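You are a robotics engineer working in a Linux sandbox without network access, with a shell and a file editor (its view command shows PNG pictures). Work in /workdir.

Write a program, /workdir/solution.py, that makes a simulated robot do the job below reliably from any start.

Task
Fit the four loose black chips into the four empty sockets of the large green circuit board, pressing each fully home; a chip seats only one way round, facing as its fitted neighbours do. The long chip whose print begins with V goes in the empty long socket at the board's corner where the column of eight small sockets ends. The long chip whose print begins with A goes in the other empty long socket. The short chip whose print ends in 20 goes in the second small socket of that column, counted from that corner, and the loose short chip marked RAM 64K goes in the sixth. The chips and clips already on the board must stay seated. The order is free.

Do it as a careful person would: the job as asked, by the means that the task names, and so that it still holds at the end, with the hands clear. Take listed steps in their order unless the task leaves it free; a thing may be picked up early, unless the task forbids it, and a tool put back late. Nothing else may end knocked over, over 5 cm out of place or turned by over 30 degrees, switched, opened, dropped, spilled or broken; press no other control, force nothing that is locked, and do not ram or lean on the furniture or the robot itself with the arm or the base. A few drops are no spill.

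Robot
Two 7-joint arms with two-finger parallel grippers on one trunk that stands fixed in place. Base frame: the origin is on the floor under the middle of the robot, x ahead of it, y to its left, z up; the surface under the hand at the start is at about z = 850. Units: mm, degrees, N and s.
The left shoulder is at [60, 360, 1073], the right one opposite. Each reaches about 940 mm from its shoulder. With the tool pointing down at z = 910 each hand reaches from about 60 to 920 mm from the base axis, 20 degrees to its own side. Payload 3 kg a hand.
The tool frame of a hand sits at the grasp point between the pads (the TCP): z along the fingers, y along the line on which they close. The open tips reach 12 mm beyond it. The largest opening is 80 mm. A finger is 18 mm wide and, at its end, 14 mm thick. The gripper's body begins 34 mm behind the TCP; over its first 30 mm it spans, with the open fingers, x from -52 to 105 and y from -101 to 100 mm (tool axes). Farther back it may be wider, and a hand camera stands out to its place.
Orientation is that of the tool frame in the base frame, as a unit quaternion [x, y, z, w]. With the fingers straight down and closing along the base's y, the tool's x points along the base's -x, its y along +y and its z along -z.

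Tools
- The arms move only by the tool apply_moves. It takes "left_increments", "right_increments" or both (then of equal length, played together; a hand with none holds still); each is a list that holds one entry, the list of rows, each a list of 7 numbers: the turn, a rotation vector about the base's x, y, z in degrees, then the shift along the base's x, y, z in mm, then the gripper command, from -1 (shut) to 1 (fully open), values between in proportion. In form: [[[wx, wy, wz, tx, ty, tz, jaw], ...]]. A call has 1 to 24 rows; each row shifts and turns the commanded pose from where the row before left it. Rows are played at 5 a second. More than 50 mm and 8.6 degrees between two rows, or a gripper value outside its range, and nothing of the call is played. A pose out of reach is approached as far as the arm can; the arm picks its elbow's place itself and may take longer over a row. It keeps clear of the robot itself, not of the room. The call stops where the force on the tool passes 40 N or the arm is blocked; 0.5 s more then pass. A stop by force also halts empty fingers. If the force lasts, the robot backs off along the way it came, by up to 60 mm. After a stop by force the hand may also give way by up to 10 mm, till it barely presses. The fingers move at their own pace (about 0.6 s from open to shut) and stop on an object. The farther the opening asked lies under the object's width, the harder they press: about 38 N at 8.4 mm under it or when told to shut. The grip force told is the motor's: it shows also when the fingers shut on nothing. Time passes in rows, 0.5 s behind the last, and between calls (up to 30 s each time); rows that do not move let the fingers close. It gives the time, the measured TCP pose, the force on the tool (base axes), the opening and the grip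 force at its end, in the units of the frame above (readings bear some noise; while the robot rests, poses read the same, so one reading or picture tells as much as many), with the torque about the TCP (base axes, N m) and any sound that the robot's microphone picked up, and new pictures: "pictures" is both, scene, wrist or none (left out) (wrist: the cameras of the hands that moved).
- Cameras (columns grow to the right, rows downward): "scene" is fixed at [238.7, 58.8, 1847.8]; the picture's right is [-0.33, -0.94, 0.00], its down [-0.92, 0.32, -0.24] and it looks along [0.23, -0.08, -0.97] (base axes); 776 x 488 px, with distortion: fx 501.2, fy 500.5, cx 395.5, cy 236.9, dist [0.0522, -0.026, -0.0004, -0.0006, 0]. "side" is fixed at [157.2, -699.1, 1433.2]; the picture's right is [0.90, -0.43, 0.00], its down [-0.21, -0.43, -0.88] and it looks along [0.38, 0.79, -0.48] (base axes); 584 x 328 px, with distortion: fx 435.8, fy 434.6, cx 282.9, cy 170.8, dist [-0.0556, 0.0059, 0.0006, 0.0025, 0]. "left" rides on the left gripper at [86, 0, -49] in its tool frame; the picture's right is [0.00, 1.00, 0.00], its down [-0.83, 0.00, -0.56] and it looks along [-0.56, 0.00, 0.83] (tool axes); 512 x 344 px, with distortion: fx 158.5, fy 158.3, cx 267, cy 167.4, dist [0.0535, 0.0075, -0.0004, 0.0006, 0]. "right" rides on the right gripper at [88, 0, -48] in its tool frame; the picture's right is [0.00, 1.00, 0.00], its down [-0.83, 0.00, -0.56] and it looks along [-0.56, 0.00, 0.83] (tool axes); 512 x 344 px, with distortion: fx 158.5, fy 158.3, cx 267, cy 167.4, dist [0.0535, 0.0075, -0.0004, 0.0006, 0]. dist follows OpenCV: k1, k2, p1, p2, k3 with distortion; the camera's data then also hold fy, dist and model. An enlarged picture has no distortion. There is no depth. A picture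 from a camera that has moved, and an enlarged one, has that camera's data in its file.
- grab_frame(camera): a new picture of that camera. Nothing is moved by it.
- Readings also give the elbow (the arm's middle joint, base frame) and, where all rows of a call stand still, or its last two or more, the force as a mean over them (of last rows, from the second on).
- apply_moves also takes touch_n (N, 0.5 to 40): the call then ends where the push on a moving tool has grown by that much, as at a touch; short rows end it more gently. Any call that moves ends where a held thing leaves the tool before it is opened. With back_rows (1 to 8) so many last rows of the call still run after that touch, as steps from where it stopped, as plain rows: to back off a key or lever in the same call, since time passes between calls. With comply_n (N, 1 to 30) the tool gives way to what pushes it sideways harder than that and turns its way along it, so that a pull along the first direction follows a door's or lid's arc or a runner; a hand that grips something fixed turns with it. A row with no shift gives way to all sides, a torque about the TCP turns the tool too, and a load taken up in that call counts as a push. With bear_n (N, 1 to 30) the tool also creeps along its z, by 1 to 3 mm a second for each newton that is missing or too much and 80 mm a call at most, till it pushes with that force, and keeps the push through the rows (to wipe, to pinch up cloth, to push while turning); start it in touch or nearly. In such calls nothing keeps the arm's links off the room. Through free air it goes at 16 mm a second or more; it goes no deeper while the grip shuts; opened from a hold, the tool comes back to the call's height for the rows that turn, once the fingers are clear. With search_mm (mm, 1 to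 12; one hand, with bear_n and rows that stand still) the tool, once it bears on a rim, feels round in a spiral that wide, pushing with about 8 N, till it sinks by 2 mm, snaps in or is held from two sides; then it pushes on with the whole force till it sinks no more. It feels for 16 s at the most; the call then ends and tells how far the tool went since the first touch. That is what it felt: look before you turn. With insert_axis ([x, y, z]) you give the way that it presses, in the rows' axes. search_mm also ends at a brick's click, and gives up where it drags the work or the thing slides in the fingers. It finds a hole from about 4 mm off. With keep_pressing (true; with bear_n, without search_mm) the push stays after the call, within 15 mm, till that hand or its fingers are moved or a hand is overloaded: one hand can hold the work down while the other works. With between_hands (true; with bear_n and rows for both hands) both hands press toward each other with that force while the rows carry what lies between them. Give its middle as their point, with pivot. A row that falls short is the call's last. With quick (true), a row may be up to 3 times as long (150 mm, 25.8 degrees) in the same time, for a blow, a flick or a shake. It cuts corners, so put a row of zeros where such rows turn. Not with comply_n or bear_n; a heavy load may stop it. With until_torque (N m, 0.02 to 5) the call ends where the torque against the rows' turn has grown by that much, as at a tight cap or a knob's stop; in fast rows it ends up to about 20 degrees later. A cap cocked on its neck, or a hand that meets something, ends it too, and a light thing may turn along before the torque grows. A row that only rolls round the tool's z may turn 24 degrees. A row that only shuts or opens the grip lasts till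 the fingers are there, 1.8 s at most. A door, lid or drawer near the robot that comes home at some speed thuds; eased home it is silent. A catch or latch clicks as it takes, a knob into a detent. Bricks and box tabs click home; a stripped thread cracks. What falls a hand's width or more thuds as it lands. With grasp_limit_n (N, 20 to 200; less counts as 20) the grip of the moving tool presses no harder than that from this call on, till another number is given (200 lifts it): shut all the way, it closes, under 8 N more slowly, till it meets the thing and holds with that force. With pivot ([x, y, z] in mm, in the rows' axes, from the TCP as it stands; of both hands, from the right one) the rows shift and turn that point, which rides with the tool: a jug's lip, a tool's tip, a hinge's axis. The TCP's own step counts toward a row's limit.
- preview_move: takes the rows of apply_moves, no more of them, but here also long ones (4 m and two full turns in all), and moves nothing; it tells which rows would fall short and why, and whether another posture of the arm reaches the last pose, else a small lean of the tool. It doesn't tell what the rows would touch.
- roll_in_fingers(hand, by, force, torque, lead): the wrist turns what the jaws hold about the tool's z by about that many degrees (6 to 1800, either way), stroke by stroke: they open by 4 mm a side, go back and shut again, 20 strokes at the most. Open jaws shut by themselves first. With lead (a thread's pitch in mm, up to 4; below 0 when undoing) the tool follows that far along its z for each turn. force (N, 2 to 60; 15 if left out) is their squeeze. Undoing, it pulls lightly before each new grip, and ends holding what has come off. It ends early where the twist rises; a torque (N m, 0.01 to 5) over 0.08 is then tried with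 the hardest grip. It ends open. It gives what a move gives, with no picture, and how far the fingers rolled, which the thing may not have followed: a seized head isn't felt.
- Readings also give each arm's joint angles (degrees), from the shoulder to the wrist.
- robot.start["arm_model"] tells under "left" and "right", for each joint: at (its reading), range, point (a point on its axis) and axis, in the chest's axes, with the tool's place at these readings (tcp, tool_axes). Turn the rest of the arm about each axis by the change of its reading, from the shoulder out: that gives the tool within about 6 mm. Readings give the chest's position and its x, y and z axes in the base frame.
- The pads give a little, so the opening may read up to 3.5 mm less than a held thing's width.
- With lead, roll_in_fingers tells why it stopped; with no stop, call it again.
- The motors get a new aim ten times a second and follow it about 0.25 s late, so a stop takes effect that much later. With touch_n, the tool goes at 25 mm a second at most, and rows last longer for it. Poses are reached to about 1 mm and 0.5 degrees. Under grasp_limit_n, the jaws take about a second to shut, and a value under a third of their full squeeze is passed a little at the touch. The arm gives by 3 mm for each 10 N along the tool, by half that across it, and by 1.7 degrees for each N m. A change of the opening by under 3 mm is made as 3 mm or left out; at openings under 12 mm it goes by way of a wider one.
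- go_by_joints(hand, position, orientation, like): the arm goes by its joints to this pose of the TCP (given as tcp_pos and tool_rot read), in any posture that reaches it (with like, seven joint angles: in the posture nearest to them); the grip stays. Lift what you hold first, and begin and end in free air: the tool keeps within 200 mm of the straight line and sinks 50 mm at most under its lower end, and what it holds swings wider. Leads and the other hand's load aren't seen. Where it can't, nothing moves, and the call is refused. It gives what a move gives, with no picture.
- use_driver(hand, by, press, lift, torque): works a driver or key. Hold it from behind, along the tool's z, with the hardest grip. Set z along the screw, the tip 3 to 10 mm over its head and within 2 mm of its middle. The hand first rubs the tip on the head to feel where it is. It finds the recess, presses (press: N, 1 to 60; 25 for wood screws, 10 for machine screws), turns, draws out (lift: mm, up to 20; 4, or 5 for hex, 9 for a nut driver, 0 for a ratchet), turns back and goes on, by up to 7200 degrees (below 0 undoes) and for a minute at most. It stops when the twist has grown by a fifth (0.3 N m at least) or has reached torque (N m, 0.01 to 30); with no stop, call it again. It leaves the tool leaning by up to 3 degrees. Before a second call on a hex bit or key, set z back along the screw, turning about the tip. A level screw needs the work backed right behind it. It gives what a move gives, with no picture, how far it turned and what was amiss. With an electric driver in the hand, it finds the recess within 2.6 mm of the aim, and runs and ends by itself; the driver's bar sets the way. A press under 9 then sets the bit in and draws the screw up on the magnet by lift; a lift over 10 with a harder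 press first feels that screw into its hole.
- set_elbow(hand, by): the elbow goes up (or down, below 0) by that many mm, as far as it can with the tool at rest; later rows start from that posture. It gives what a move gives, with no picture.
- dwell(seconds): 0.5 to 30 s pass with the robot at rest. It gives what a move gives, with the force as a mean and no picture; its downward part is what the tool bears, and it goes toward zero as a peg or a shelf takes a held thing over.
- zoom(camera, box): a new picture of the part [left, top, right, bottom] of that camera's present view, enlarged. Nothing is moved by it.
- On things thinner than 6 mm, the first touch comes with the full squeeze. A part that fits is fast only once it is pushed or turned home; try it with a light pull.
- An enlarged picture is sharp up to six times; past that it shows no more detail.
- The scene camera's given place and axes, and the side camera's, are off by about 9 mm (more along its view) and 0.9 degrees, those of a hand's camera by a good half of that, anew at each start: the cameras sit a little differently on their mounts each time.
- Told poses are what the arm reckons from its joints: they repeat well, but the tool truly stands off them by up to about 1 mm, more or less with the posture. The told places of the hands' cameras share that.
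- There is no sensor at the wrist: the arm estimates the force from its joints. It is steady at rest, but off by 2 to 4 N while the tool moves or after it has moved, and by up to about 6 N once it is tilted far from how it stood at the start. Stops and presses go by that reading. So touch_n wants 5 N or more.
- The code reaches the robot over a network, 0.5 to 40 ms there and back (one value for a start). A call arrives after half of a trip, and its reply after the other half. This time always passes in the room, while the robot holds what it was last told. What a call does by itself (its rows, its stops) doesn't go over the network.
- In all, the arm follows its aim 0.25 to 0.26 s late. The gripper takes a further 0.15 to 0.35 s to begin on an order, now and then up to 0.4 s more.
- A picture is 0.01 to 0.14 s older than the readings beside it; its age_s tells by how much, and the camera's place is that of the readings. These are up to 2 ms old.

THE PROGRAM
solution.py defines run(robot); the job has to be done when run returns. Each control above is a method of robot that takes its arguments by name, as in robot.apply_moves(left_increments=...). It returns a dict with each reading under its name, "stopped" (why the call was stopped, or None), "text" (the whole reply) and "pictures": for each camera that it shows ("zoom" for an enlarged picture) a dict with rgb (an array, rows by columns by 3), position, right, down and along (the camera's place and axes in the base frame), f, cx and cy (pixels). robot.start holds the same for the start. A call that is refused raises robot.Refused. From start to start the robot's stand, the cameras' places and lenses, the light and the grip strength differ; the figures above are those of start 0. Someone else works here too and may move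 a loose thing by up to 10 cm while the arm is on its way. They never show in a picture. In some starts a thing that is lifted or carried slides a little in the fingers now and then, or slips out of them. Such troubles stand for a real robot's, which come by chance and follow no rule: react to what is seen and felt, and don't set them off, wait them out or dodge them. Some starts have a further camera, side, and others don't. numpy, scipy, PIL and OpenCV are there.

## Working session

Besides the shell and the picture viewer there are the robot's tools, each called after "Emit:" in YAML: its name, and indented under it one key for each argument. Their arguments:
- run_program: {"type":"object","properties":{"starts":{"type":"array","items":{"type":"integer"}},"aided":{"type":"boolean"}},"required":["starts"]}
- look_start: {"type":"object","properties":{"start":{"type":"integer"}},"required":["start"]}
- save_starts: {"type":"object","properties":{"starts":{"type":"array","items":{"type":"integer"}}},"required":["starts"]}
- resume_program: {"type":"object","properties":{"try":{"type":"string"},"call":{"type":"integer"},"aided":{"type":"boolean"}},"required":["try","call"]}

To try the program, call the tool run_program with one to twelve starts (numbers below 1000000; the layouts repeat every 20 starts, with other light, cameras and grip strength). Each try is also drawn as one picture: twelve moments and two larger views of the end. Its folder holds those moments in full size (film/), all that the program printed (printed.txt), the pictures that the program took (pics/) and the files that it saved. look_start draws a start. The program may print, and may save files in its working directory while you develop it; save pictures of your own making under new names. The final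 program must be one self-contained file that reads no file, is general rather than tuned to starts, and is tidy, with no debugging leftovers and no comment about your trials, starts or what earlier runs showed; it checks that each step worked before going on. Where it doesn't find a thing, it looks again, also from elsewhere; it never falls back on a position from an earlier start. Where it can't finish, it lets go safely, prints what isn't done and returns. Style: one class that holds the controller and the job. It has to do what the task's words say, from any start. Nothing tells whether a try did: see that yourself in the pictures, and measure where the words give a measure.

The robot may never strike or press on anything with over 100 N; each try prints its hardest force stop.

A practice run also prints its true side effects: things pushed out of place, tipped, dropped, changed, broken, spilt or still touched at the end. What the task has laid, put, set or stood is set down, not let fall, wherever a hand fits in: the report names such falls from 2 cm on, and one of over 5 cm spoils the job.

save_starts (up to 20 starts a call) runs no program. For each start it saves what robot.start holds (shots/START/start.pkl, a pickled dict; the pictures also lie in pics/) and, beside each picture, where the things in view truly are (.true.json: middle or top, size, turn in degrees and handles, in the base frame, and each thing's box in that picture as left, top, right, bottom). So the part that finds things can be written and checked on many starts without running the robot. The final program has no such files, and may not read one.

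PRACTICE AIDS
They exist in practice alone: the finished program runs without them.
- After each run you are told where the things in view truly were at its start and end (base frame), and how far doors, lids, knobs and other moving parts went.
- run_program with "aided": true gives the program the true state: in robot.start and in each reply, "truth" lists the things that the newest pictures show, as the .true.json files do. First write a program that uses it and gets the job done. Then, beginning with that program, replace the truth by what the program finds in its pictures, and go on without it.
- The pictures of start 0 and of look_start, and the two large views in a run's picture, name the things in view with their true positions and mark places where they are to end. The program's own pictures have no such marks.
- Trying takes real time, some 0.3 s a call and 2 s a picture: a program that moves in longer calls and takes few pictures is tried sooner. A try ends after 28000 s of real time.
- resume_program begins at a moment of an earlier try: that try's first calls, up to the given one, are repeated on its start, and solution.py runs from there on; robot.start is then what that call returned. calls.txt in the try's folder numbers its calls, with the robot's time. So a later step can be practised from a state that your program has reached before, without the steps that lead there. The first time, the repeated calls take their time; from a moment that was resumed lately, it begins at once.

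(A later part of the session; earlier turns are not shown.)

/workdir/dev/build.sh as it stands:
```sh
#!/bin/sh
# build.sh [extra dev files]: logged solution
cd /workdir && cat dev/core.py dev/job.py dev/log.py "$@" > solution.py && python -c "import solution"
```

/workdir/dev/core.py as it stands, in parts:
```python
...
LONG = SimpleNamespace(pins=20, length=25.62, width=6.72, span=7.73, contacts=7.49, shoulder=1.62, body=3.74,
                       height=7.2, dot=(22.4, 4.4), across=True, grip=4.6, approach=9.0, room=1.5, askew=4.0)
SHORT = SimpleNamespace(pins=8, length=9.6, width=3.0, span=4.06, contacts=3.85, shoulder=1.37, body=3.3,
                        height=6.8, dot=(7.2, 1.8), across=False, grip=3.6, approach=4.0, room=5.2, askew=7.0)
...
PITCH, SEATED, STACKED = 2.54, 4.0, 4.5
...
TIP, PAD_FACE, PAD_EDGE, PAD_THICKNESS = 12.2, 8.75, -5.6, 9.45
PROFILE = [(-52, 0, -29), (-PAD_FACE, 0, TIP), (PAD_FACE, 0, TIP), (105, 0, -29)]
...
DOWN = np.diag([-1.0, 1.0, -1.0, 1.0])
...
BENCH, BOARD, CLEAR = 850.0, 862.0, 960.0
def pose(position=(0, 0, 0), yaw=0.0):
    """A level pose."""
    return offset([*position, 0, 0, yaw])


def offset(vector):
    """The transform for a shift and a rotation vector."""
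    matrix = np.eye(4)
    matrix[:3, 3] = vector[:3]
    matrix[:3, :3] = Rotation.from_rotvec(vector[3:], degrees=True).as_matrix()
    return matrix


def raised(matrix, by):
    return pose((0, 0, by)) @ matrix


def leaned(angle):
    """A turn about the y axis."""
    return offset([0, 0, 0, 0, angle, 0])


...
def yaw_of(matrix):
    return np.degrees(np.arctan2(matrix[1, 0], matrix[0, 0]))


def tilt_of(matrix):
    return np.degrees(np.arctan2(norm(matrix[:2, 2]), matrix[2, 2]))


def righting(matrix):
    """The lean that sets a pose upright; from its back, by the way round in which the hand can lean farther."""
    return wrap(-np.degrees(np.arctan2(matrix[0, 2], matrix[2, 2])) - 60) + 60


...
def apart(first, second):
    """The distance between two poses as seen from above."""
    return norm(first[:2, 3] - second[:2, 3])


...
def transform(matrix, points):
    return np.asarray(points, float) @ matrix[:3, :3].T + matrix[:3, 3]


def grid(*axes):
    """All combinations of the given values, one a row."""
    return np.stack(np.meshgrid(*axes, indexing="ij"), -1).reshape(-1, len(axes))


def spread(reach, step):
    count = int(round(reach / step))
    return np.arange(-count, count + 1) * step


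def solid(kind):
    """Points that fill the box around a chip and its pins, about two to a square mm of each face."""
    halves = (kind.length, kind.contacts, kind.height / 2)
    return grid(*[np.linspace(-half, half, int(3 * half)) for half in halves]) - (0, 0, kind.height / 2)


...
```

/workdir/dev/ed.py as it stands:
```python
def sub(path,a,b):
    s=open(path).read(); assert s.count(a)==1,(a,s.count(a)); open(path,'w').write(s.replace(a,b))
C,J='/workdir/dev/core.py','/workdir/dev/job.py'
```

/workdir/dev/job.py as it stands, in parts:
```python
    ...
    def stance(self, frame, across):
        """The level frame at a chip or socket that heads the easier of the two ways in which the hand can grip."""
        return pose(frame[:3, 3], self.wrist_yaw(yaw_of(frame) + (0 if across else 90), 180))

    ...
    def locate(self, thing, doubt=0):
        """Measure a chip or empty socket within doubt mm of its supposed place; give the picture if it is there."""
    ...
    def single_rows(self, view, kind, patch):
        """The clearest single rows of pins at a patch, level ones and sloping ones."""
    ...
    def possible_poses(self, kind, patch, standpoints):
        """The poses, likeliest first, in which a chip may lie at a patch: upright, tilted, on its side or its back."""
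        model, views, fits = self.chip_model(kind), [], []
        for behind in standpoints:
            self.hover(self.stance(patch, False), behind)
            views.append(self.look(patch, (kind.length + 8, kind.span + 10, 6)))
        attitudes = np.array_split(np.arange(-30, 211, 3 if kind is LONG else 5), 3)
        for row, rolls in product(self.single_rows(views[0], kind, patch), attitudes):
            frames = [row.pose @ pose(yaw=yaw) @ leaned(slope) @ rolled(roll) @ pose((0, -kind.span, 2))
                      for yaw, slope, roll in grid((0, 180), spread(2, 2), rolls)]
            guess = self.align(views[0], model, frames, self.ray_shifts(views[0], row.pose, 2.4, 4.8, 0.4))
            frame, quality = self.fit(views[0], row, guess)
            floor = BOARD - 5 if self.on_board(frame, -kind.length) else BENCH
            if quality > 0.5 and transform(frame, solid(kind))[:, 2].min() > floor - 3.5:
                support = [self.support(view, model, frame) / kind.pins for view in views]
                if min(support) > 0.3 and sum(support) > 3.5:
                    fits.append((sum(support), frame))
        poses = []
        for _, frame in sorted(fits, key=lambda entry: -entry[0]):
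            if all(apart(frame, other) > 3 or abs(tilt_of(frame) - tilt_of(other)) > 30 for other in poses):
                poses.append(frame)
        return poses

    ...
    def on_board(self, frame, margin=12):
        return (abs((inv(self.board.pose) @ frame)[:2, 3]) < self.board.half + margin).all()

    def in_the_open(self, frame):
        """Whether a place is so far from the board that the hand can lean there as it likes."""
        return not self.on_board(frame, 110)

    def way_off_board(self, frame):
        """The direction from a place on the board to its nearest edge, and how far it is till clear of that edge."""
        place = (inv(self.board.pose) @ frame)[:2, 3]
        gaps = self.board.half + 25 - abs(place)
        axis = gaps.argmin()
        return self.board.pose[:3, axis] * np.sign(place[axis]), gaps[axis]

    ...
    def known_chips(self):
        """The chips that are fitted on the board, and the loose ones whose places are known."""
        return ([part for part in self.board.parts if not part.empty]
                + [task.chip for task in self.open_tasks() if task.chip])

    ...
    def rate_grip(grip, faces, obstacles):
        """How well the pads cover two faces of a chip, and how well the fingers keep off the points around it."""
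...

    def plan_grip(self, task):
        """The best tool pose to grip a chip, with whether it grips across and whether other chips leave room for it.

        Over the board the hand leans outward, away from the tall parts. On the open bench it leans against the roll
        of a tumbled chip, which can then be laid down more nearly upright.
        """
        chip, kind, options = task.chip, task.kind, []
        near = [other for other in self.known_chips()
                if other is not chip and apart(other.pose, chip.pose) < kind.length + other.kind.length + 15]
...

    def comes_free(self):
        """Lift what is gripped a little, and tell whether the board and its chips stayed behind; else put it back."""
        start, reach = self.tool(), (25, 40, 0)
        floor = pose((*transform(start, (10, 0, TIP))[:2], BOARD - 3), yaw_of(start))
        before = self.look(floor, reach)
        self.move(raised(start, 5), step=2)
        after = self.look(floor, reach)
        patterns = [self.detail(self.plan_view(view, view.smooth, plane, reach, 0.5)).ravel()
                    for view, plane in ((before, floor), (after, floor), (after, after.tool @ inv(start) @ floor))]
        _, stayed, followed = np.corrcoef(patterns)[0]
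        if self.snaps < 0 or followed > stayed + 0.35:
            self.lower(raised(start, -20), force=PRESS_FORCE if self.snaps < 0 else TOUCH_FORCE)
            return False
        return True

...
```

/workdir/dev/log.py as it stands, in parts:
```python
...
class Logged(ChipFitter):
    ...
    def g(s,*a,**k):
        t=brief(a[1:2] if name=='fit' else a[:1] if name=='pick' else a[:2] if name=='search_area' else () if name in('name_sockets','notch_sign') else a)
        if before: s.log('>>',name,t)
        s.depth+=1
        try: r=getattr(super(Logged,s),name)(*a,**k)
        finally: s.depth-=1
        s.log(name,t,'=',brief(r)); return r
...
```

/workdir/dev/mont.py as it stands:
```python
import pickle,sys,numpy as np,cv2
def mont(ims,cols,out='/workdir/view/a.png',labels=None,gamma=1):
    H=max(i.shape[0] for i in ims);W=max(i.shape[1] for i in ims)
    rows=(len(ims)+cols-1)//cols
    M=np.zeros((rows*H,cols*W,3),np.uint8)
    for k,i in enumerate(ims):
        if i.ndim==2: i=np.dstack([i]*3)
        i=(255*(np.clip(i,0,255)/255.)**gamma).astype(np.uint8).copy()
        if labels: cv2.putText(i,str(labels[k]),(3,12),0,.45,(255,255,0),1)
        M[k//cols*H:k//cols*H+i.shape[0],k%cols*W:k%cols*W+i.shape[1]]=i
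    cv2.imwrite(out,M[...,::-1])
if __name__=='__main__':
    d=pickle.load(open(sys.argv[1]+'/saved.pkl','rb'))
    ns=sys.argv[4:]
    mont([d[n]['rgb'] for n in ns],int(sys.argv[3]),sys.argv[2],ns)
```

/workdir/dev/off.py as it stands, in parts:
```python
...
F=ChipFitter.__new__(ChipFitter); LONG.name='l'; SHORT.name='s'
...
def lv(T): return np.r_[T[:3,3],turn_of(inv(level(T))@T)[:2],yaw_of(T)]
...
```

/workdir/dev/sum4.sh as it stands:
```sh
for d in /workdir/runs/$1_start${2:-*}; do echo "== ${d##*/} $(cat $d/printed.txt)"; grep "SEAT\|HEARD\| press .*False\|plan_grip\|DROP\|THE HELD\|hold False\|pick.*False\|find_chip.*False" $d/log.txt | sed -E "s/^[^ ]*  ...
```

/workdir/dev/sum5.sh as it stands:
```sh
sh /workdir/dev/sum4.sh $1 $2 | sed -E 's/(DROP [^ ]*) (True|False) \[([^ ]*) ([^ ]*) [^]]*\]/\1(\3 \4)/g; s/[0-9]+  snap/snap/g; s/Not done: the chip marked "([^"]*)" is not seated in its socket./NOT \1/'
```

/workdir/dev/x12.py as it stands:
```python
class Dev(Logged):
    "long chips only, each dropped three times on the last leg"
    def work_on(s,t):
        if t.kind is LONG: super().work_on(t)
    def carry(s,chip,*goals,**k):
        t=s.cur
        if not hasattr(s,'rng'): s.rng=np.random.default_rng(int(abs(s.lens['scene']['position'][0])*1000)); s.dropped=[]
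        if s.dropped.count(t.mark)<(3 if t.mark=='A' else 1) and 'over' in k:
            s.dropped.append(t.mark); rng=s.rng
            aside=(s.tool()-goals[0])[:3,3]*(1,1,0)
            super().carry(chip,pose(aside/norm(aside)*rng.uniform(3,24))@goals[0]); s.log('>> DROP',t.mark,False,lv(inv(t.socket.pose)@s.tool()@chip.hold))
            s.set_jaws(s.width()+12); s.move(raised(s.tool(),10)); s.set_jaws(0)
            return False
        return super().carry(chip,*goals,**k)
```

Emit:
run_program:
  starts: [122,123,124]
  aided: true

```text
start 122: the program ran to its end; ended at 885 s after 585 calls; force stops 0; side effects: none; picture: runs/028_start122/film.png
truly, at the start (base frame, mm): circuit board middle [693.0, -116.0, 865.0], turned -90.0 degrees; tester socket lever middle [585.0, 290.0, 901.0], turned to 0.0 degrees (shut 0.0, open 85.0); test key middle [592.0, 230.0, 878.0], slid to -0.0 (shut 0.0, open 2.0); memory chip tester middle [618.0, 260.0, 872.0], turned -90.0 degrees; block battery middle [670.0, 270.0, 888.0], turned -90.0 degrees; windowed chip middle [553.0, 378.0, 859.0], turned -92.0 degrees; spare memory chip middle [470.0, 100.0, 853.0], turned -90.0 degrees; windowed chip middle [591.0, 378.0, 859.0], turned -87.0 degrees; block battery middle [652.0, 336.0, 858.0], turned -6.0 degrees; chip tray middle [572.0, 400.0, 854.0], turned -90.0 degrees; processor chip middle [622.0, -126.0, 861.0], turned -90.0 degrees; black banana plug middle [638.0, -445.0, 855.0], turned 82.0 degrees; red banana plug middle [566.0, -445.0, 855.0], turned 63.0 degrees; eraser timer dial middle [724.0, 338.0, 884.0], turned to 0.0 degrees (shut 0.0, open 270.0); eraser start key middle [732.0, 384.0, 909.0], slid to -0.0 (shut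 0.0, open 2.0); black test probe middle [606.0, -466.0, 856.0], turned -90.0 degrees
truly, at the end (base frame, mm): circuit board middle [694.0, -116.0, 865.0], turned -90.0 degrees; red test probe middle [534.0, -466.0, 856.0], turned -90.0 degrees; windowed chip middle [553.0, 378.0, 859.0], turned -92.0 degrees; red banana plug middle [566.0, -445.0, 855.0], turned 63.0 degrees; tester socket lever middle [585.0, 290.0, 901.0], turned to 0.0 degrees (shut 0.0, open 85.0); chip tray middle [572.0, 400.0, 854.0], turned -90.0 degrees; windowed chip middle [591.0, 378.0, 859.0], turned -87.0 degrees; black test probe middle [606.0, -466.0, 856.0], turned -90.0 degrees; flux brush middle [542.0, 600.0, 860.0], turned -86.0 degrees; black banana plug middle [638.0, -445.0, 855.0], turned 82.0 degrees; test key middle [592.0, 230.0, 878.0], slid to -0.0 (shut 0.0, open 2.0); block battery middle [652.0, 336.0, 858.0], turned -6.0 degrees; memory chip tester middle [618.0, 260.0, 872.0], turned -90.0 degrees; cartridge middle [659.0, 523.0, 860.0], turned -85.0 degrees; block battery middle [670.0, 270.0, 888.0], turned -90.0 degrees; eraser start key middle [732.0, 384.0, 909.0], slid to -0.0 (shut 0.0, open 2.0)
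truly, parts that move: tester socket lever turns from 0 (shut) to 85 (open) degrees: 0 at the start, 0 to 0 on the way, 0 at the end; test key slides from 0 (shut) to 2 (open) mm: -0 at the start, -0 to -0 on the way, -0 at the end; eraser timer dial turns from 0 (shut) to 270 (open) degrees: 0 at the start, 0 to 0 on the way, 0 at the end; eraser start key slides from 0 (shut) to 2 (open) mm: -0 at the start, -0 to -0 on the way, -0 at the end; channel switch slides from 0 (shut) to 4 (open) mm: 0 at the start, 0 to 0 on the way, 0 at the end; colour trimmer turns from 0 (shut) to 240 (open) degrees: 40 at the start, 40 to 40 on the way, 40 at the end; board power switch turns from 0 (shut) to 22 (open) degrees: -0 at the start, -0 to -0 on the way, -0 at the end
Not done: the chip marked "20" is not seated in its socket.
Not done: the chip marked "64K" is not seated in its socket.
Not done: the chip marked "A" is not seated in its socket.

start 123: the program ran to its end; ended at 586 s after 425 calls; force stops 0; side effects: none; picture: runs/028_start123/film.png
truly, at the start (base frame, mm): circuit board middle [693.0, -66.0, 865.0], turned -90.0 degrees; processor chip middle [622.0, -76.0, 861.0], turned -90.0 degrees; display chip middle [622.0, -13.0, 861.0], turned -90.0 degrees; red crocodile clip middle [712.0, -8.0, 886.0], turned -90.0 degrees; sound chip middle [450.0, -50.0, 854.0], turned -90.0 degrees; silicone work mat middle [738.0, -62.0, 852.0], turned -91.0 degrees; test key middle [592.0, 280.0, 878.0], slid to -0.0 (shut 0.0, open 2.0); spare memory chip middle [470.0, 150.0, 853.0], turned -90.0 degrees; black crocodile clip middle [798.0, -66.0, 864.0], turned -90.0 degrees; U11 memory chip middle [400.0, 110.0, 853.0],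 turned -90.0 degrees; U16 memory chip middle [654.0, 86.0, 861.0], turned -90.0 degrees; colour trimmer middle [633.0, 94.0, 860.0], turned to 40.0 degrees (shut 0.0, open 240.0); memory chip tester middle [618.0, 310.0, 872.0], turned -90.0 degrees; video chip middle [450.0, 50.0, 854.0], turned -90.0 degrees; U14 memory chip middle [679.0, 86.0, 861.0], turned -90.0 degrees; U13 memory chip middle [692.0, 86.0, 861.0], turned -90.0 degrees
truly, at the end (base frame, mm): circuit board middle [698.0, -67.0, 865.0], turned -89.0 degrees; tester socket lever middle [585.0, 339.0, 901.0], turned to 0.0 degrees (shut 0.0, open 85.0); red test probe middle [534.0, -416.0, 856.0], turned -90.0 degrees; windowed chip middle [553.0, 428.0, 859.0], turned -92.0 degrees; red banana plug middle [566.0, -395.0, 855.0], turned 63.0 degrees; chip tray middle [572.0, 450.0, 854.0], turned -90.0 degrees; windowed chip middle [591.0, 428.0, 859.0], turned -87.0 degrees; black test probe middle [606.0, -416.0, 856.0], turned -90.0 degrees; test key middle [592.0, 280.0, 878.0], slid to -0.0 (shut 0.0, open 2.0); memory chip tester middle [618.0, 310.0, 872.0], turned -90.0 degrees; black banana plug middle [638.0, -395.0, 855.0], turned 82.0 degrees; block battery middle [652.0, 386.0, 858.0], turned -6.0 degrees; block battery middle [670.0, 319.0, 888.0], turned -90.0 degrees; flux brush middle [542.0, 650.0, 860.0], turned -86.0 degrees; battery cell middle [495.0, -650.0, 857.0], turned -82.0 degrees; brass wool tip cleaner middle [695.0, -422.0, 864.0], turned -90.0 degrees
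truly, parts that move: test key slides from 0 (shut) to 2 (open) mm: -0 at the start, -0 to -0 on the way, -0 at the end; colour trimmer turns from 0 (shut) to 240 (open) degrees: 40 at the start, 40 to 40 on the way, 40 at the end; tester socket lever turns from 0 (shut) to 85 (open) degrees: 0 at the start, 0 to 0 on the way, 0 at the end; eraser start key slides from 0 (shut) to 2 (open) mm: -0 at the start, -0 to -0 on the way, -0 at the end; eraser timer dial turns from 0 (shut) to 270 (open) degrees: 0 at the start, 0 to 0 on the way, 0 at the end; channel switch slides from 0 (shut) to 4 (open) mm: 0 at the start, 0 to 0 on the way, 0 at the end; board power switch turns from 0 (shut) to 22 (open) degrees: -0 at the start, -0 to -0 on the way, -0 at the end
Not done: the chip marked "20" is not seated in its socket.
Not done: the chip marked "64K" is not seated in its socket.

start 124: the program ran to its end; ended at 566 s after 415 calls; force stops 0; side effects: none; picture: runs/028_start124/film.png
truly, at the start (base frame, mm): circuit board middle [643.0, -116.0, 865.0], turned -90.0 degrees; tester socket lever middle [535.0, 290.0, 901.0], turned to 0.0 degrees (shut 0.0, open 85.0); test key middle [542.0, 230.0, 878.0], slid to -0.0 (shut 0.0, open 2.0); block battery middle [620.0, 270.0, 888.0], turned -90.0 degrees; memory chip tester middle [568.0, 260.0, 872.0], turned -90.0 degrees; block battery middle [602.0, 336.0, 858.0], turned -6.0 degrees; windowed chip middle [541.0, 378.0, 859.0], turned -87.0 degrees; eraser timer dial middle [674.0, 338.0, 884.0], turned to 0.0 degrees (shut 0.0, open 270.0); windowed chip middle [503.0, 378.0, 859.0], turned -92.0 degrees; eraser start key middle [682.0, 384.0, 909.0], slid to -0.0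 (shut 0.0, open 2.0); chip tray middle [522.0, 400.0, 854.0], turned -90.0 degrees; ultraviolet eraser middle [741.0, 384.0, 889.0], turned -90.0 degrees; eraser drawer middle [716.0, 410.0, 869.0], slid to 0.0 (shut 0.0, open 85.0); processor chip middle [572.0, -126.0, 861.0], turned -90.0 degrees; spare memory chip middle [420.0, 100.0, 853.0], turned -90.0 degrees; colour trimmer middle [583.0, 45.0, 860.0], turned to 40.0 degrees (shut 0.0, open 240.0)
truly, at the end (base frame, mm): circuit board middle [644.0, -114.0, 865.0], turned -90.0 degrees; windowed chip middle [503.0, 378.0, 859.0], turned -92.0 degrees; red test probe middle [484.0, -466.0, 856.0], turned -90.0 degrees; tester socket lever middle [535.0, 290.0, 901.0], turned to 0.0 degrees (shut 0.0, open 85.0); red banana plug middle [516.0, -445.0, 855.0], turned 63.0 degrees; chip tray middle [522.0, 400.0, 854.0], turned -90.0 degrees; windowed chip middle [541.0, 378.0, 859.0], turned -87.0 degrees; black test probe middle [556.0, -466.0, 856.0], turned -90.0 degrees; black banana plug middle [588.0, -445.0, 855.0], turned 82.0 degrees; flux brush middle [492.0, 600.0, 860.0], turned -86.0 degrees; block battery middle [602.0, 336.0, 858.0], turned -6.0 degrees; eraser start key middle [682.0, 384.0, 909.0], slid to -0.0 (shut 0.0, open 2.0); cartridge middle [609.0, 523.0, 860.0], turned -85.0 degrees; test key middle [542.0, 230.0, 878.0], slid to -0.0 (shut 0.0, open 2.0); memory chip tester middle [568.0, 260.0, 872.0], turned -90.0 degrees; block battery middle [620.0, 270.0, 888.0], turned -90.0 degrees
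truly, parts that move: tester socket lever turns from 0 (shut) to 85 (open) degrees: 0 at the start, 0 to 0 on the way, 0 at the end; test key slides from 0 (shut) to 2 (open) mm: -0 at the start, -0 to -0 on the way, -0 at the end; eraser timer dial turns from 0 (shut) to 270 (open) degrees: 0 at the start, 0 to 0 on the way, 0 at the end; eraser start key slides from 0 (shut) to 2 (open) mm: -0 at the start, -0 to -0 on the way, -0 at the end; eraser drawer slides from 0 (shut) to 85 (open) mm: 0 at the start, 0 to 0 on the way, 0 at the end; colour trimmer turns from 0 (shut) to 240 (open) degrees: 40 at the start, 40 to 40 on the way, 40 at the end; channel switch slides from 0 (shut) to 4 (open) mm: 0 at the start, 0 to 0 on the way, 0 at the end; board power switch turns from 0 (shut) to 22 (open) degrees: -0 at the start, -0 to -0 on the way, -0 at the end
Not done: the chip marked "20" is not seated in its socket.
Not done: the chip marked "64K" is not seated in its socket.
```

```bash
cd /workdir; sh dev/sum5.sh 028 | grep -v "^NOT"; awk '/DROP A/{f=1} f' runs/028_start122/log.txt | grep -A3 "plan_grip" | grep -v " fit \|locate\|attempt\|^--\|play . [0-9]* \[" | cut -c1-140 | tail -21
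```

```text
== 028_start122 NOT 20
G(450,0)t1 T0;>> DROP V(0.6 19.4);G(602,3)t1 T0;G(450,-0)t0 T0;SEAT V(1.5 -0.3 0.1);snap;G(450,-99)t0 T0;>> DROP A(-0.3 6.8);G(651,-190)t0 F0;G(450,-99)t1 T0;>> DROP A(0.1 5.7);G(648,-190)t1 F0;NOPICK;G(648,-190)t1 T0;NOPICK;G(648,-190)t1 F-8;NOPICK;G(648,-190)t1 F8;G(437,-98)t0 T0;>> DROP A(-0.4 9.3);G(647,-189)t1 F0;NOPICK;G(647,-189)t1 T0;NOPICK;G(647,-189)t1 F-8;NOPICK;G(647,-189)t1 T-8;NOPICK;G(647,-189)t1 F8;NOPICK;G(648,-189)t1 T8;NOPICK;G(647,-189)t1 F16;NOPICK;
== 028_start123 NOT 20
G(450,49)t1 T0;>> DROP V(-1.0 6.4);G(616,51)t1 T0;G(450,49)t0 T0;LEFT;snap;SEAT V(-0.2 0.2 -0.3);G(450,-50)t0 T0;>> DROP A(-0.3 18.5);G(637,-146)t7 T0;NOPICK;G(643,-148)t6 F0;G(446,-49)t0 T0;>> DROP A(0.8 12.4);G(644,-142)t13 T0;G(445,-47)t0 T0;>> DROP A(0.2 7.8);G(655,-143)t1 F0;G(446,-46)t0 T0;SEAT A(-0.7 -0.2 -0.7);snap;
== 028_start124 NOT 20
G(400,-0)t0 T0;>> DROP V(-0.7 21.7);G(549,2)t1 T0;G(400,-1)t0 T0;LEFT;G(425,0)t0 T0;SEAT V(0.3 -0.0 -0.3);snap;G(400,-99)t0 T0;>> DROP A(-1.1 15.4);G(586,-191)t27 F8;G(395,-97)t1 T0;>> DROP A(0.2 14.1);G(588,-188)t14 T0;G(395,-95)t0 T0;>> DROP A(0.1 10.9);G(592,-187)t13 T0;G(395,-92)t1 T0;SEAT A(0.1 -0.8 0.4);snap;
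605|913|v115  plan_grip L[647.6 -189.8 865.1 -0.3 0.8 114.3] tilt 1 ('[650.2 -188.2 873.3 -2.1 -4.6 24.4]', False, 0.0)
611|917|v115   play r 6 6 [649.8 -187.7 879.2 -2.0 -4.5 24.5] F [0.1, -0.1, 1.1] w 59.1 F CHANGED BY AS MUCH AS WAS AS 
611|917|v115  pick L[647.6 -189.8 865.1 -0.3 0.8 114.3] = False
651|984|v121  plan_grip L[647.8 -189.6 865.2 -0.5 0.9 114.3] tilt 1 ('[657.8 -214.2 873.0 -4.6 2.1 114.3]', True, 0.0)
656|987|v121   play r 6 6 [658.2 -214.1 881.0 -4.5 2.1 114.3] F [-1.4, 0.2, 0.7] w 23.0 F CHANGED BY AS MUCH AS WAS AS 
656|987|v121  pick L[647.8 -189.6 865.2 -0.5 0.9 114.3] = False
692|1046|v127  plan_grip L[647.9 -189.8 865.1 -0.5 0.8 114.3] tilt 1 ('[649.0 -188.9 874.3 -2.1 -12.5 24.7]', False, -8.0)
698|1051|v127   play r 6 6 [649.1 -189.0 880.2 -2.1 -12.7 24.5] F [-0.7, -1.3, 0.7] w 59.1 F CHANGED BY AS MUCH AS WAS AS 
698|1051|v127  pick L[647.9 -189.8 865.1 -0.5 0.8 114.3] = False
735|1112|v133  plan_grip L[647.7 -189.8 865.1 -0.2 0.7 114.2] tilt 1 ('[658.0 -215.1 873.5 -4.6 -5.9 114.8]', True, -8.0)
740|1117|v133   play r 6 6 [658.1 -215.0 880.3 -4.7 -5.9 115.0] F [-1.2, -2.3, 1.9] w 23.2 F CHANGED BY AS MUCH AS WAS AS 
740|1117|v133  pick L[647.7 -189.8 865.1 -0.2 0.7 114.2] = False
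782|1192|v139  plan_grip L[647.5 -189.8 864.9 -0.2 0.6 114.3] tilt 1 ('[651.6 -187.4 873.0 -2.1 3.4 24.1]', False, 8.0)
788|1197|v139   play r 6 6 [651.0 -187.6 878.5 -1.8 3.6 24.2] F [0.4, -1.1, 1.4] w 59.1 F CHANGED BY AS MUCH AS WAS AS 
788|1197|v139  pick L[647.5 -189.8 864.9 -0.2 0.6 114.3] = False
829|1267|v145  plan_grip L[648.1 -189.7 865.4 -0.4 0.8 114.4] tilt 1 ('[657.5 -212.8 874.3 -4.6 10.0 113.6]', True, 8.0)
834|1272|v145   play r 6 6 [658.2 -212.0 881.8 -4.6 10.0 113.5] F [0.7, -1.1, 1.7] w 23.0 F CHANGED BY AS MUCH AS WAS AS 
834|1272|v145  pick L[648.1 -189.7 865.4 -0.4 0.8 114.4] = False
874|1346|v151  plan_grip L[647.8 -189.7 865.0 -0.2 0.8 114.4] tilt 1 ('[649.9 -188.4 874.1 -2.1 11.4 23.9]', False, 16.0)
881|1353|v151   play r 6 6 [649.8 -187.7 878.2 -2.0 11.6 23.9] F [-0.3, -0.7, 2.3] w 59.1 F CHANGED BY AS MUCH AS WAS AS 
881|1353|v151  pick L[647.8 -189.7 865.0 -0.2 0.8 114.4] = False
```

```bash
cd /workdir; python - <<'E'
exec(open('dev/ed.py').read())
s=open(J).read()
a=s.index('    def plan_grip(self, task):'); b=s.index('    def comes_free(self):')
new='''    def obstacles(self, chip):
        """Measure the other chips around a chip, which may also lie on one of them, and give points that fill them."""
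        points = [np.empty((0, 3))]
        for other in self.known_chips():
            before = other.pose
            if other is not chip and apart(before, chip.pose) < chip.kind.length + other.kind.length + 15:
                if self.locate(other, 4) and other.pose[2, 3] > before[2, 3] + STACKED:
                    other.pose = before
                points.append(transform(other.pose, solid(other.kind)))
        return np.vstack(points)

    def attitudes(self, chip, across):
        """The ways to hold the hand over a chip, each as its turn, its lean and how much speaks against it.

        Over the board the hand had better slant outward, away from the tall parts. On the open bench it leans against
        the roll of a tumbled chip, which can then be laid down more nearly upright.
        """
        heading = pose(yaw=yaw_of(self.stance(chip.pose, across)))
        if self.on_board(chip.pose):
            axis = np.cross((0, 0, 1), self.way_off_board(chip.pose)[0])
            return [(offset([0, 0, 0, *slant * axis]) @ heading, lean, 0.1 * abs(lean) + 5 - slant)
                    for slant, lean in grid((5, 0), spread(16, 8))]
        tumbled = tilt_of(chip.pose) > 45 and self.in_the_open(chip.pose)
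        return [(heading, np.clip(-righting(inv(heading) @ chip.pose), -20, 35) if tumbled else 0, 0)]

    def plan_grip(self, task):
        """The best tool pose to grip a chip, with whether it grips across and whether other chips leave room for it."""
        chip, kind, obstacles, options = task.chip, task.kind, self.obstacles(task.chip), []
        failed = [grip for grip in task.failed_grips if apart(grip.chip, chip.pose) < 6]
        points = solid(kind)
        body = transform(chip.pose, points)
        middle, floor = pose(body.mean(0)), max(body[:, 2].min(), BOARD - 5 if self.on_board(chip.pose) else 0)
        for across in (False, True) if tilt_of(chip.pose) < 25 else (False,):
            axis = points[:, int(across)]
            faces = body[axis == axis.min()], body[axis == axis.max()]
            for (turn, lean, cost), slide, rise in product(self.attitudes(chip, across), spread(kind.length + 4, 1),
                                                           (0, -1.5, 1, 2)):
                grip = middle @ turn @ pose((slide, 0, 0)) @ leaned(lean) @ pose((0, 0, TIP)) @ DOWN
                depth = max(middle[2, 3] + kind.height / 2 - kind.grip + rise, floor + 1.5)
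                grip = raised(grip, depth - transform(grip, PROFILE)[:, 2].min())
                cost += 0.2 * abs(slide) + abs(rise) + 3 * (across != kind.across)
                cost += sum(14 if old.lean == lean else 8 for old in failed
                            if old.across == across and apart(old.pose, grip) < 15)
                options.append((self.rate_grip(grip, faces, obstacles) - cost, grip, across, lean))
        score, grip, across, lean = max(options, key=lambda option: option[0])
        return SimpleNamespace(pose=grip, across=across, lean=lean, chip=chip.pose, room=score > -np.inf)

'''
open(J,'w').write(s[:a]+new+s[b:])
sub(J,'''        attitudes = np.array_split(np.arange(-30, 211, 3 if kind is LONG else 5), 3)
        for row, rolls in product(self.single_rows(views[0], kind, patch), attitudes):''','''        sides_up = np.array_split(np.arange(-30, 211, 3 if kind is LONG else 5), 3)
        for row, rolls in product(self.single_rows(views[0], kind, patch), sides_up):''')
E
awk 'length>120' dev/core.py dev/job.py
cat > dev/pg2.py <<'E'
exec(open('/workdir/dev/off.py').read())
def P(x,y,z,r,p,yaw): return pose((x,y,z),yaw)@offset([0,0,0,r,p,0])
F.hand='right'; F.locate=lambda *a:None
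S=lambda k,*a:SimpleNamespace(kind=k,empty=False,pose=P(*a))
F.board=SimpleNamespace(pose=pose((693,-116,862)),half=np.array([100,190]),parts=[S(LONG,621.2,-192.1,861.4,0,0,90),S(SHORT,654,36,864.5,0,0,90),S(SHORT,680,36,864.5,0,0,90)])
for c,n in ((S(LONG,641.7,-183.3,864.4,-3.4,.4,87.8),3),(S(LONG,647.7,-189.8,865.1,-.3,.8,114.3),5),(S(SHORT,667,44,864.3,0,0,90),2),(S(SHORT,667,57,864,0,0,90),1),(S(SHORT,470,100,856.8,0,0,90),1),(S(LONG,450,0,857,0,0,90),1),(S(LONG,440,0,857,88,0,90),1),(S(SHORT,440,0,854,-88,0,90),1)):
    t=SimpleNamespace(kind=c.kind,done=False,failed_grips=[],chip=c); F.tasks={'A':t}; print(lv(c.pose))
    for i in range(n):
        t0=time.time(); g=F.plan_grip(t); print('   ',g.room,g.across,g.lean,lv(g.pose@DOWN).round(1),'%.1fs'%(time.time()-t0)); t.failed_grips.append(g)
E
python dev/pg2.py
```

```text
[ 641.7  -183.3   864.4    -3.4     0.4    87.79]
    True False 0 [ 640.8 -183.3  872.7    0.2   -5.    -2.2] 1.5s
    True True 0 [ 641.9 -156.4  872.    -5.    -0.2   87.8] 1.5s
    True False -8 [ 639.2 -183.3  873.7    0.2  -13.    -2.2] 1.4s
[ 647.7 -189.8  865.1   -0.3    0.8  114.3]
    True False 0 [ 649.4 -188.6  873.3   -2.1   -4.6   24.4] 1.4s
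    True True 0 [ 656.9 -212.6  873.    -4.6    2.1  114.2] 1.3s
    True True 0 [ 647.7 -189.8  874.7    0.     0.   114.3] 1.4s
    True True 0 [ 641.6 -176.2  874.7    0.     0.   114.3] 1.4s
    True False -8 [ 647.9 -189.3  874.3   -2.1  -12.5   24.7] 1.5s
[667.   44.  864.3   0.    0.   90. ]
    True True -8 [667.   55.3 873.3  -0.   -3.   90. ] 0.4s
    True False 0 [667.   45.1 871.4  -5.    0.    0. ] 0.4s
[667.  57. 864.   0.   0.  90.]
    True True 0 [667.   58.1 873.3  -0.    5.   90. ] 0.4s
[470.  100.  856.8   0.    0.   90. ]
    True False 0 [470.  100.  865.4   0.    0.    0. ] 0.0s
[450.   0. 857.   0.   0.  90.]
    True True 0 [450.    0.  864.6   0.    0.   90. ] 0.1s
[440.   0. 857.  88.   0.  90.]
    True False 35.0 [443.4   0.  870.9   0.   35.    0. ] 0.0s
[440.   0. 854. -88.   0.  90.]
    True False -20.0 [442.2  -0.  866.6   0.  -20.    0. ] 0.0s
```

```bash
cd /workdir; python - <<'E'
exec(open('dev/ed.py').read())
sub(J,'0.1 * abs(lean) + 5 - slant)','0.1 * abs(lean) + (0 if slant else 7))')
sub('dev/x12.py','rng.uniform(3,24)','rng.uniform(5,10)')
sub('dev/x12.py','if t.kind is LONG: super','if t.mark=="A": super')
E
python dev/pg2.py | head -14; sh dev/build.sh dev/x12.py
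```

```text
[ 641.7  -183.3   864.4    -3.4     0.4    87.79]
    True False 0 [ 640.8 -183.3  872.7    0.2   -5.    -2.2] 1.4s
    True True 0 [ 641.9 -156.4  872.    -5.    -0.2   87.8] 1.4s
    True False -8 [ 639.2 -183.3  873.7    0.2  -13.    -2.2] 1.3s
[ 647.7 -189.8  865.1   -0.3    0.8  114.3]
    True False 0 [ 649.4 -188.6  873.3   -2.1   -4.6   24.4] 1.3s
    True True 0 [ 656.9 -212.6  873.    -4.6    2.1  114.2] 1.3s
    True True 0 [ 647.7 -189.8  874.7    0.     0.   114.3] 1.3s
    True False -8 [ 647.9 -189.3  874.3   -2.1  -12.5   24.7] 1.3s
    True True -8 [ 657.6 -214.2  873.5   -4.6   -5.9  114.9] 1.4s
[667.   44.  864.3   0.    0.   90. ]
    True True -8 [667.   55.3 873.3  -0.   -3.   90. ] 0.4s
    True False 0 [667.   45.1 871.4  -5.    0.    0. ] 0.4s
[667.  57. 864.   0.   0.  90.]
```

Emit:
run_program:
  starts: [122,125]
  aided: true

```text
start 122: the program ran to its end; ended at 674 s after 417 calls; force stops 0; side effects: none; picture: runs/029_start122/film.png
truly, at the start (base frame, mm): circuit board middle [693.0, -116.0, 865.0], turned -90.0 degrees; tester socket lever middle [585.0, 290.0, 901.0], turned to 0.0 degrees (shut 0.0, open 85.0); test key middle [592.0, 230.0, 878.0], slid to -0.0 (shut 0.0, open 2.0); memory chip tester middle [618.0, 260.0, 872.0], turned -90.0 degrees; block battery middle [670.0, 270.0, 888.0], turned -90.0 degrees; windowed chip middle [553.0, 378.0, 859.0], turned -92.0 degrees; spare memory chip middle [470.0, 100.0, 853.0], turned -90.0 degrees; windowed chip middle [591.0, 378.0, 859.0], turned -87.0 degrees; block battery middle [652.0, 336.0, 858.0], turned -6.0 degrees; chip tray middle [572.0, 400.0, 854.0], turned -90.0 degrees; processor chip middle [622.0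, -126.0, 861.0], turned -90.0 degrees; black banana plug middle [638.0, -445.0, 855.0], turned 82.0 degrees; red banana plug middle [566.0, -445.0, 855.0], turned 63.0 degrees; eraser timer dial middle [724.0, 338.0, 884.0], turned to 0.0 degrees (shut 0.0, open 270.0); eraser start key middle [732.0, 384.0, 909.0], slid to -0.0 (shut 0.0, open 2.0); black test probe middle [606.0, -466.0, 856.0], turned -90.0 degrees
truly, at the end (base frame, mm): circuit board middle [694.0, -116.0, 865.0], turned -90.0 degrees; red test probe middle [534.0, -466.0, 856.0], turned -90.0 degrees; windowed chip middle [553.0, 378.0, 859.0], turned -92.0 degrees; red banana plug middle [566.0, -445.0, 855.0], turned 63.0 degrees; tester socket lever middle [585.0, 290.0, 901.0], turned to 0.0 degrees (shut 0.0, open 85.0); chip tray middle [572.0, 400.0, 854.0], turned -90.0 degrees; windowed chip middle [591.0, 378.0, 859.0], turned -87.0 degrees; black test probe middle [606.0, -466.0, 856.0], turned -90.0 degrees; flux brush middle [542.0, 600.0, 860.0], turned -86.0 degrees; black banana plug middle [638.0, -445.0, 855.0], turned 82.0 degrees; test key middle [592.0, 230.0, 878.0], slid to -0.0 (shut 0.0, open 2.0); block battery middle [652.0, 336.0, 858.0], turned -6.0 degrees; memory chip tester middle [618.0, 260.0, 872.0], turned -90.0 degrees; cartridge middle [659.0, 523.0, 860.0], turned -85.0 degrees; block battery middle [670.0, 270.0, 888.0], turned -90.0 degrees; eraser start key middle [732.0, 384.0, 909.0], slid to -0.0 (shut 0.0, open 2.0)
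truly, parts that move: tester socket lever turns from 0 (shut) to 85 (open) degrees: 0 at the start, 0 to 0 on the way, 0 at the end; test key slides from 0 (shut) to 2 (open) mm: -0 at the start, -0 to -0 on the way, -0 at the end; eraser timer dial turns from 0 (shut) to 270 (open) degrees: 0 at the start, 0 to 0 on the way, 0 at the end; eraser start key slides from 0 (shut) to 2 (open) mm: -0 at the start, -0 to -0 on the way, -0 at the end; channel switch slides from 0 (shut) to 4 (open) mm: 0 at the start, 0 to 0 on the way, 0 at the end; colour trimmer turns from 0 (shut) to 240 (open) degrees: 40 at the start, 40 to 40 on the way, 40 at the end
Not done: the chip marked "V" is not seated in its socket.
Not done: the chip marked "20" is not seated in its socket.
Not done: the chip marked "64K" is not seated in its socket.

start 125: the program ran to its end; ended at 740 s after 453 calls; force stops 0; side effects: none; picture: runs/029_start125/film.png
truly, at the start (base frame, mm): circuit board middle [693.0, -116.0, 865.0], turned -90.0 degrees; tester socket lever middle [585.0, 289.0, 901.0], turned to 0.0 degrees (shut 0.0, open 85.0); block battery middle [670.0, 269.0, 888.0], turned -90.0 degrees; test key middle [592.0, 230.0, 878.0], slid to -0.0 (shut 0.0, open 2.0); memory chip tester middle [618.0, 260.0, 872.0], turned -90.0 degrees; eraser timer dial middle [724.0, 338.0, 884.0], turned to 0.0 degrees (shut 0.0, open 270.0); block battery middle [652.0, 336.0, 858.0], turned -6.0 degrees; eraser start key middle [732.0, 384.0, 909.0], slid to -0.0 (shut 0.0, open 2.0); windowed chip middle [591.0, 378.0, 859.0], turned -87.0 degrees; windowed chip middle [553.0, 378.0, 859.0], turned -92.0 degrees; sound chip middle [450.0, -100.0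, 854.0], turned -90.0 degrees; chip tray middle [572.0, 400.0, 854.0], turned -90.0 degrees; colour trimmer middle [633.0, 44.0, 860.0], turned to 40.0 degrees (shut 0.0, open 240.0); processor chip middle [622.0, -126.0, 861.0], turned -90.0 degrees; ultraviolet eraser middle [791.0, 384.0, 889.0], turned -90.0 degrees; U16 memory chip middle [654.0, 36.0, 861.0], turned -90.0 degrees
truly, at the end (base frame, mm): circuit board middle [693.0, -116.0, 865.0], turned -90.0 degrees; red test probe middle [534.0, -466.0, 856.0], turned -90.0 degrees; windowed chip middle [553.0, 378.0, 859.0], turned -92.0 degrees; red banana plug middle [566.0, -445.0, 855.0], turned 63.0 degrees; tester socket lever middle [585.0, 289.0, 901.0], turned to 0.0 degrees (shut 0.0, open 85.0); chip tray middle [572.0, 400.0, 854.0], turned -90.0 degrees; windowed chip middle [591.0, 378.0, 859.0], turned -87.0 degrees; black test probe middle [606.0, -466.0, 856.0], turned -90.0 degrees; flux brush middle [542.0, 600.0, 860.0], turned -86.0 degrees; black banana plug middle [638.0, -445.0, 855.0], turned 82.0 degrees; test key middle [592.0, 230.0, 878.0], slid to -0.0 (shut 0.0, open 2.0); block battery middle [652.0, 336.0, 858.0], turned -6.0 degrees; memory chip tester middle [618.0, 260.0, 872.0], turned -90.0 degrees; cartridge middle [659.0, 523.0, 860.0], turned -85.0 degrees; block battery middle [670.0, 269.0, 888.0], turned -90.0 degrees; eraser start key middle [732.0, 384.0, 909.0], slid to -0.0 (shut 0.0, open 2.0)
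truly, parts that move: tester socket lever turns from 0 (shut) to 85 (open) degrees: 0 at the start, 0 to 0 on the way, 0 at the end; test key slides from 0 (shut) to 2 (open) mm: -0 at the start, -0 to -0 on the way, -0 at the end; eraser timer dial turns from 0 (shut) to 270 (open) degrees: 0 at the start, 0 to 0 on the way, 0 at the end; eraser start key slides from 0 (shut) to 2 (open) mm: -0 at the start, -0 to -0 on the way, -0 at the end; colour trimmer turns from 0 (shut) to 240 (open) degrees: 40 at the start, 40 to 40 on the way, 40 at the end; channel switch slides from 0 (shut) to 4 (open) mm: 0 at the start, 0 to 0 on the way, 0 at the end; board power switch turns from 0 (shut) to 22 (open) degrees: -0 at the start, -0 to -0 on the way, -0 at the end
Not done: the chip marked "V" is not seated in its socket.
Not done: the chip marked "20" is not seated in its socket.
Not done: the chip marked "64K" is not seated in its socket.
```

```bash
cd /workdir; sh dev/sum5.sh 029 | grep -v "^NOT"; cat dev/core.py dev/job.py > solution.py; python -m pyflakes solution.py 2>&1 | head -3; python -c "import solution"; wc -l solution.py; grep -n "truth\|open(\|pickle" solution.py; md5sum solution.py
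```

```text
== 029_start122 NOT V
G(450,-99)t0 T0;>> DROP A(0.4 8.7);G(646,-189)t1 F0;NOPICK;G(646,-189)t1 F-8;NOPICK;G(646,-189)t1 T0;G(450,-99)t1 T0;>> DROP A(-0.0 5.6);G(647,-190)t1 F0;NOPICK;G(647,-190)t1 T0;NOPICK;G(646,-190)t1 T0;G(450,-99)t0 T0;>> DROP A(-0.3 5.5);G(657,-188)t89 F0;G(459,-99)t90 F35;G(458,-98)t0 T0;SEAT A(0.0 -0.7 -0.1);snap;
== 029_start125 NOT V
G(449,-99)t0 T0;>> DROP A(0.8 10.3);G(648,-190)t1 F0;G(450,-98)t0 T0;>> DROP A(-0.1 7.3);G(650,-190)t1 F0;NOPICK;G(650,-190)t1 T0;NOPICK;G(650,-190)t1 F-8;NOPICK;G(650,-190)t1 T-8;NOPICK;G(650,-190)t0 T0;G(451,-98)t0 T0;>> DROP A(0.6 5.2);G(656,-188)t89 F0;G(459,-96)t89 F35;G(458,-97)t1 T0;LEFT;G(539,-168)t0 T0;SEAT A(-1.0 0.5 -0.7);snap;
python3.13: No module named pyflakes
1119 solution.py
769:    def in_the_open(self, frame):
877:        tumbled = tilt_of(chip.pose) > 45 and self.in_the_open(chip.pose)
996:            if self.free_place is None or direct and grip.across == task.kind.across and self.in_the_open(chip.pose):
d84dff646335163b8525224b51abfeb3  solution.py
```

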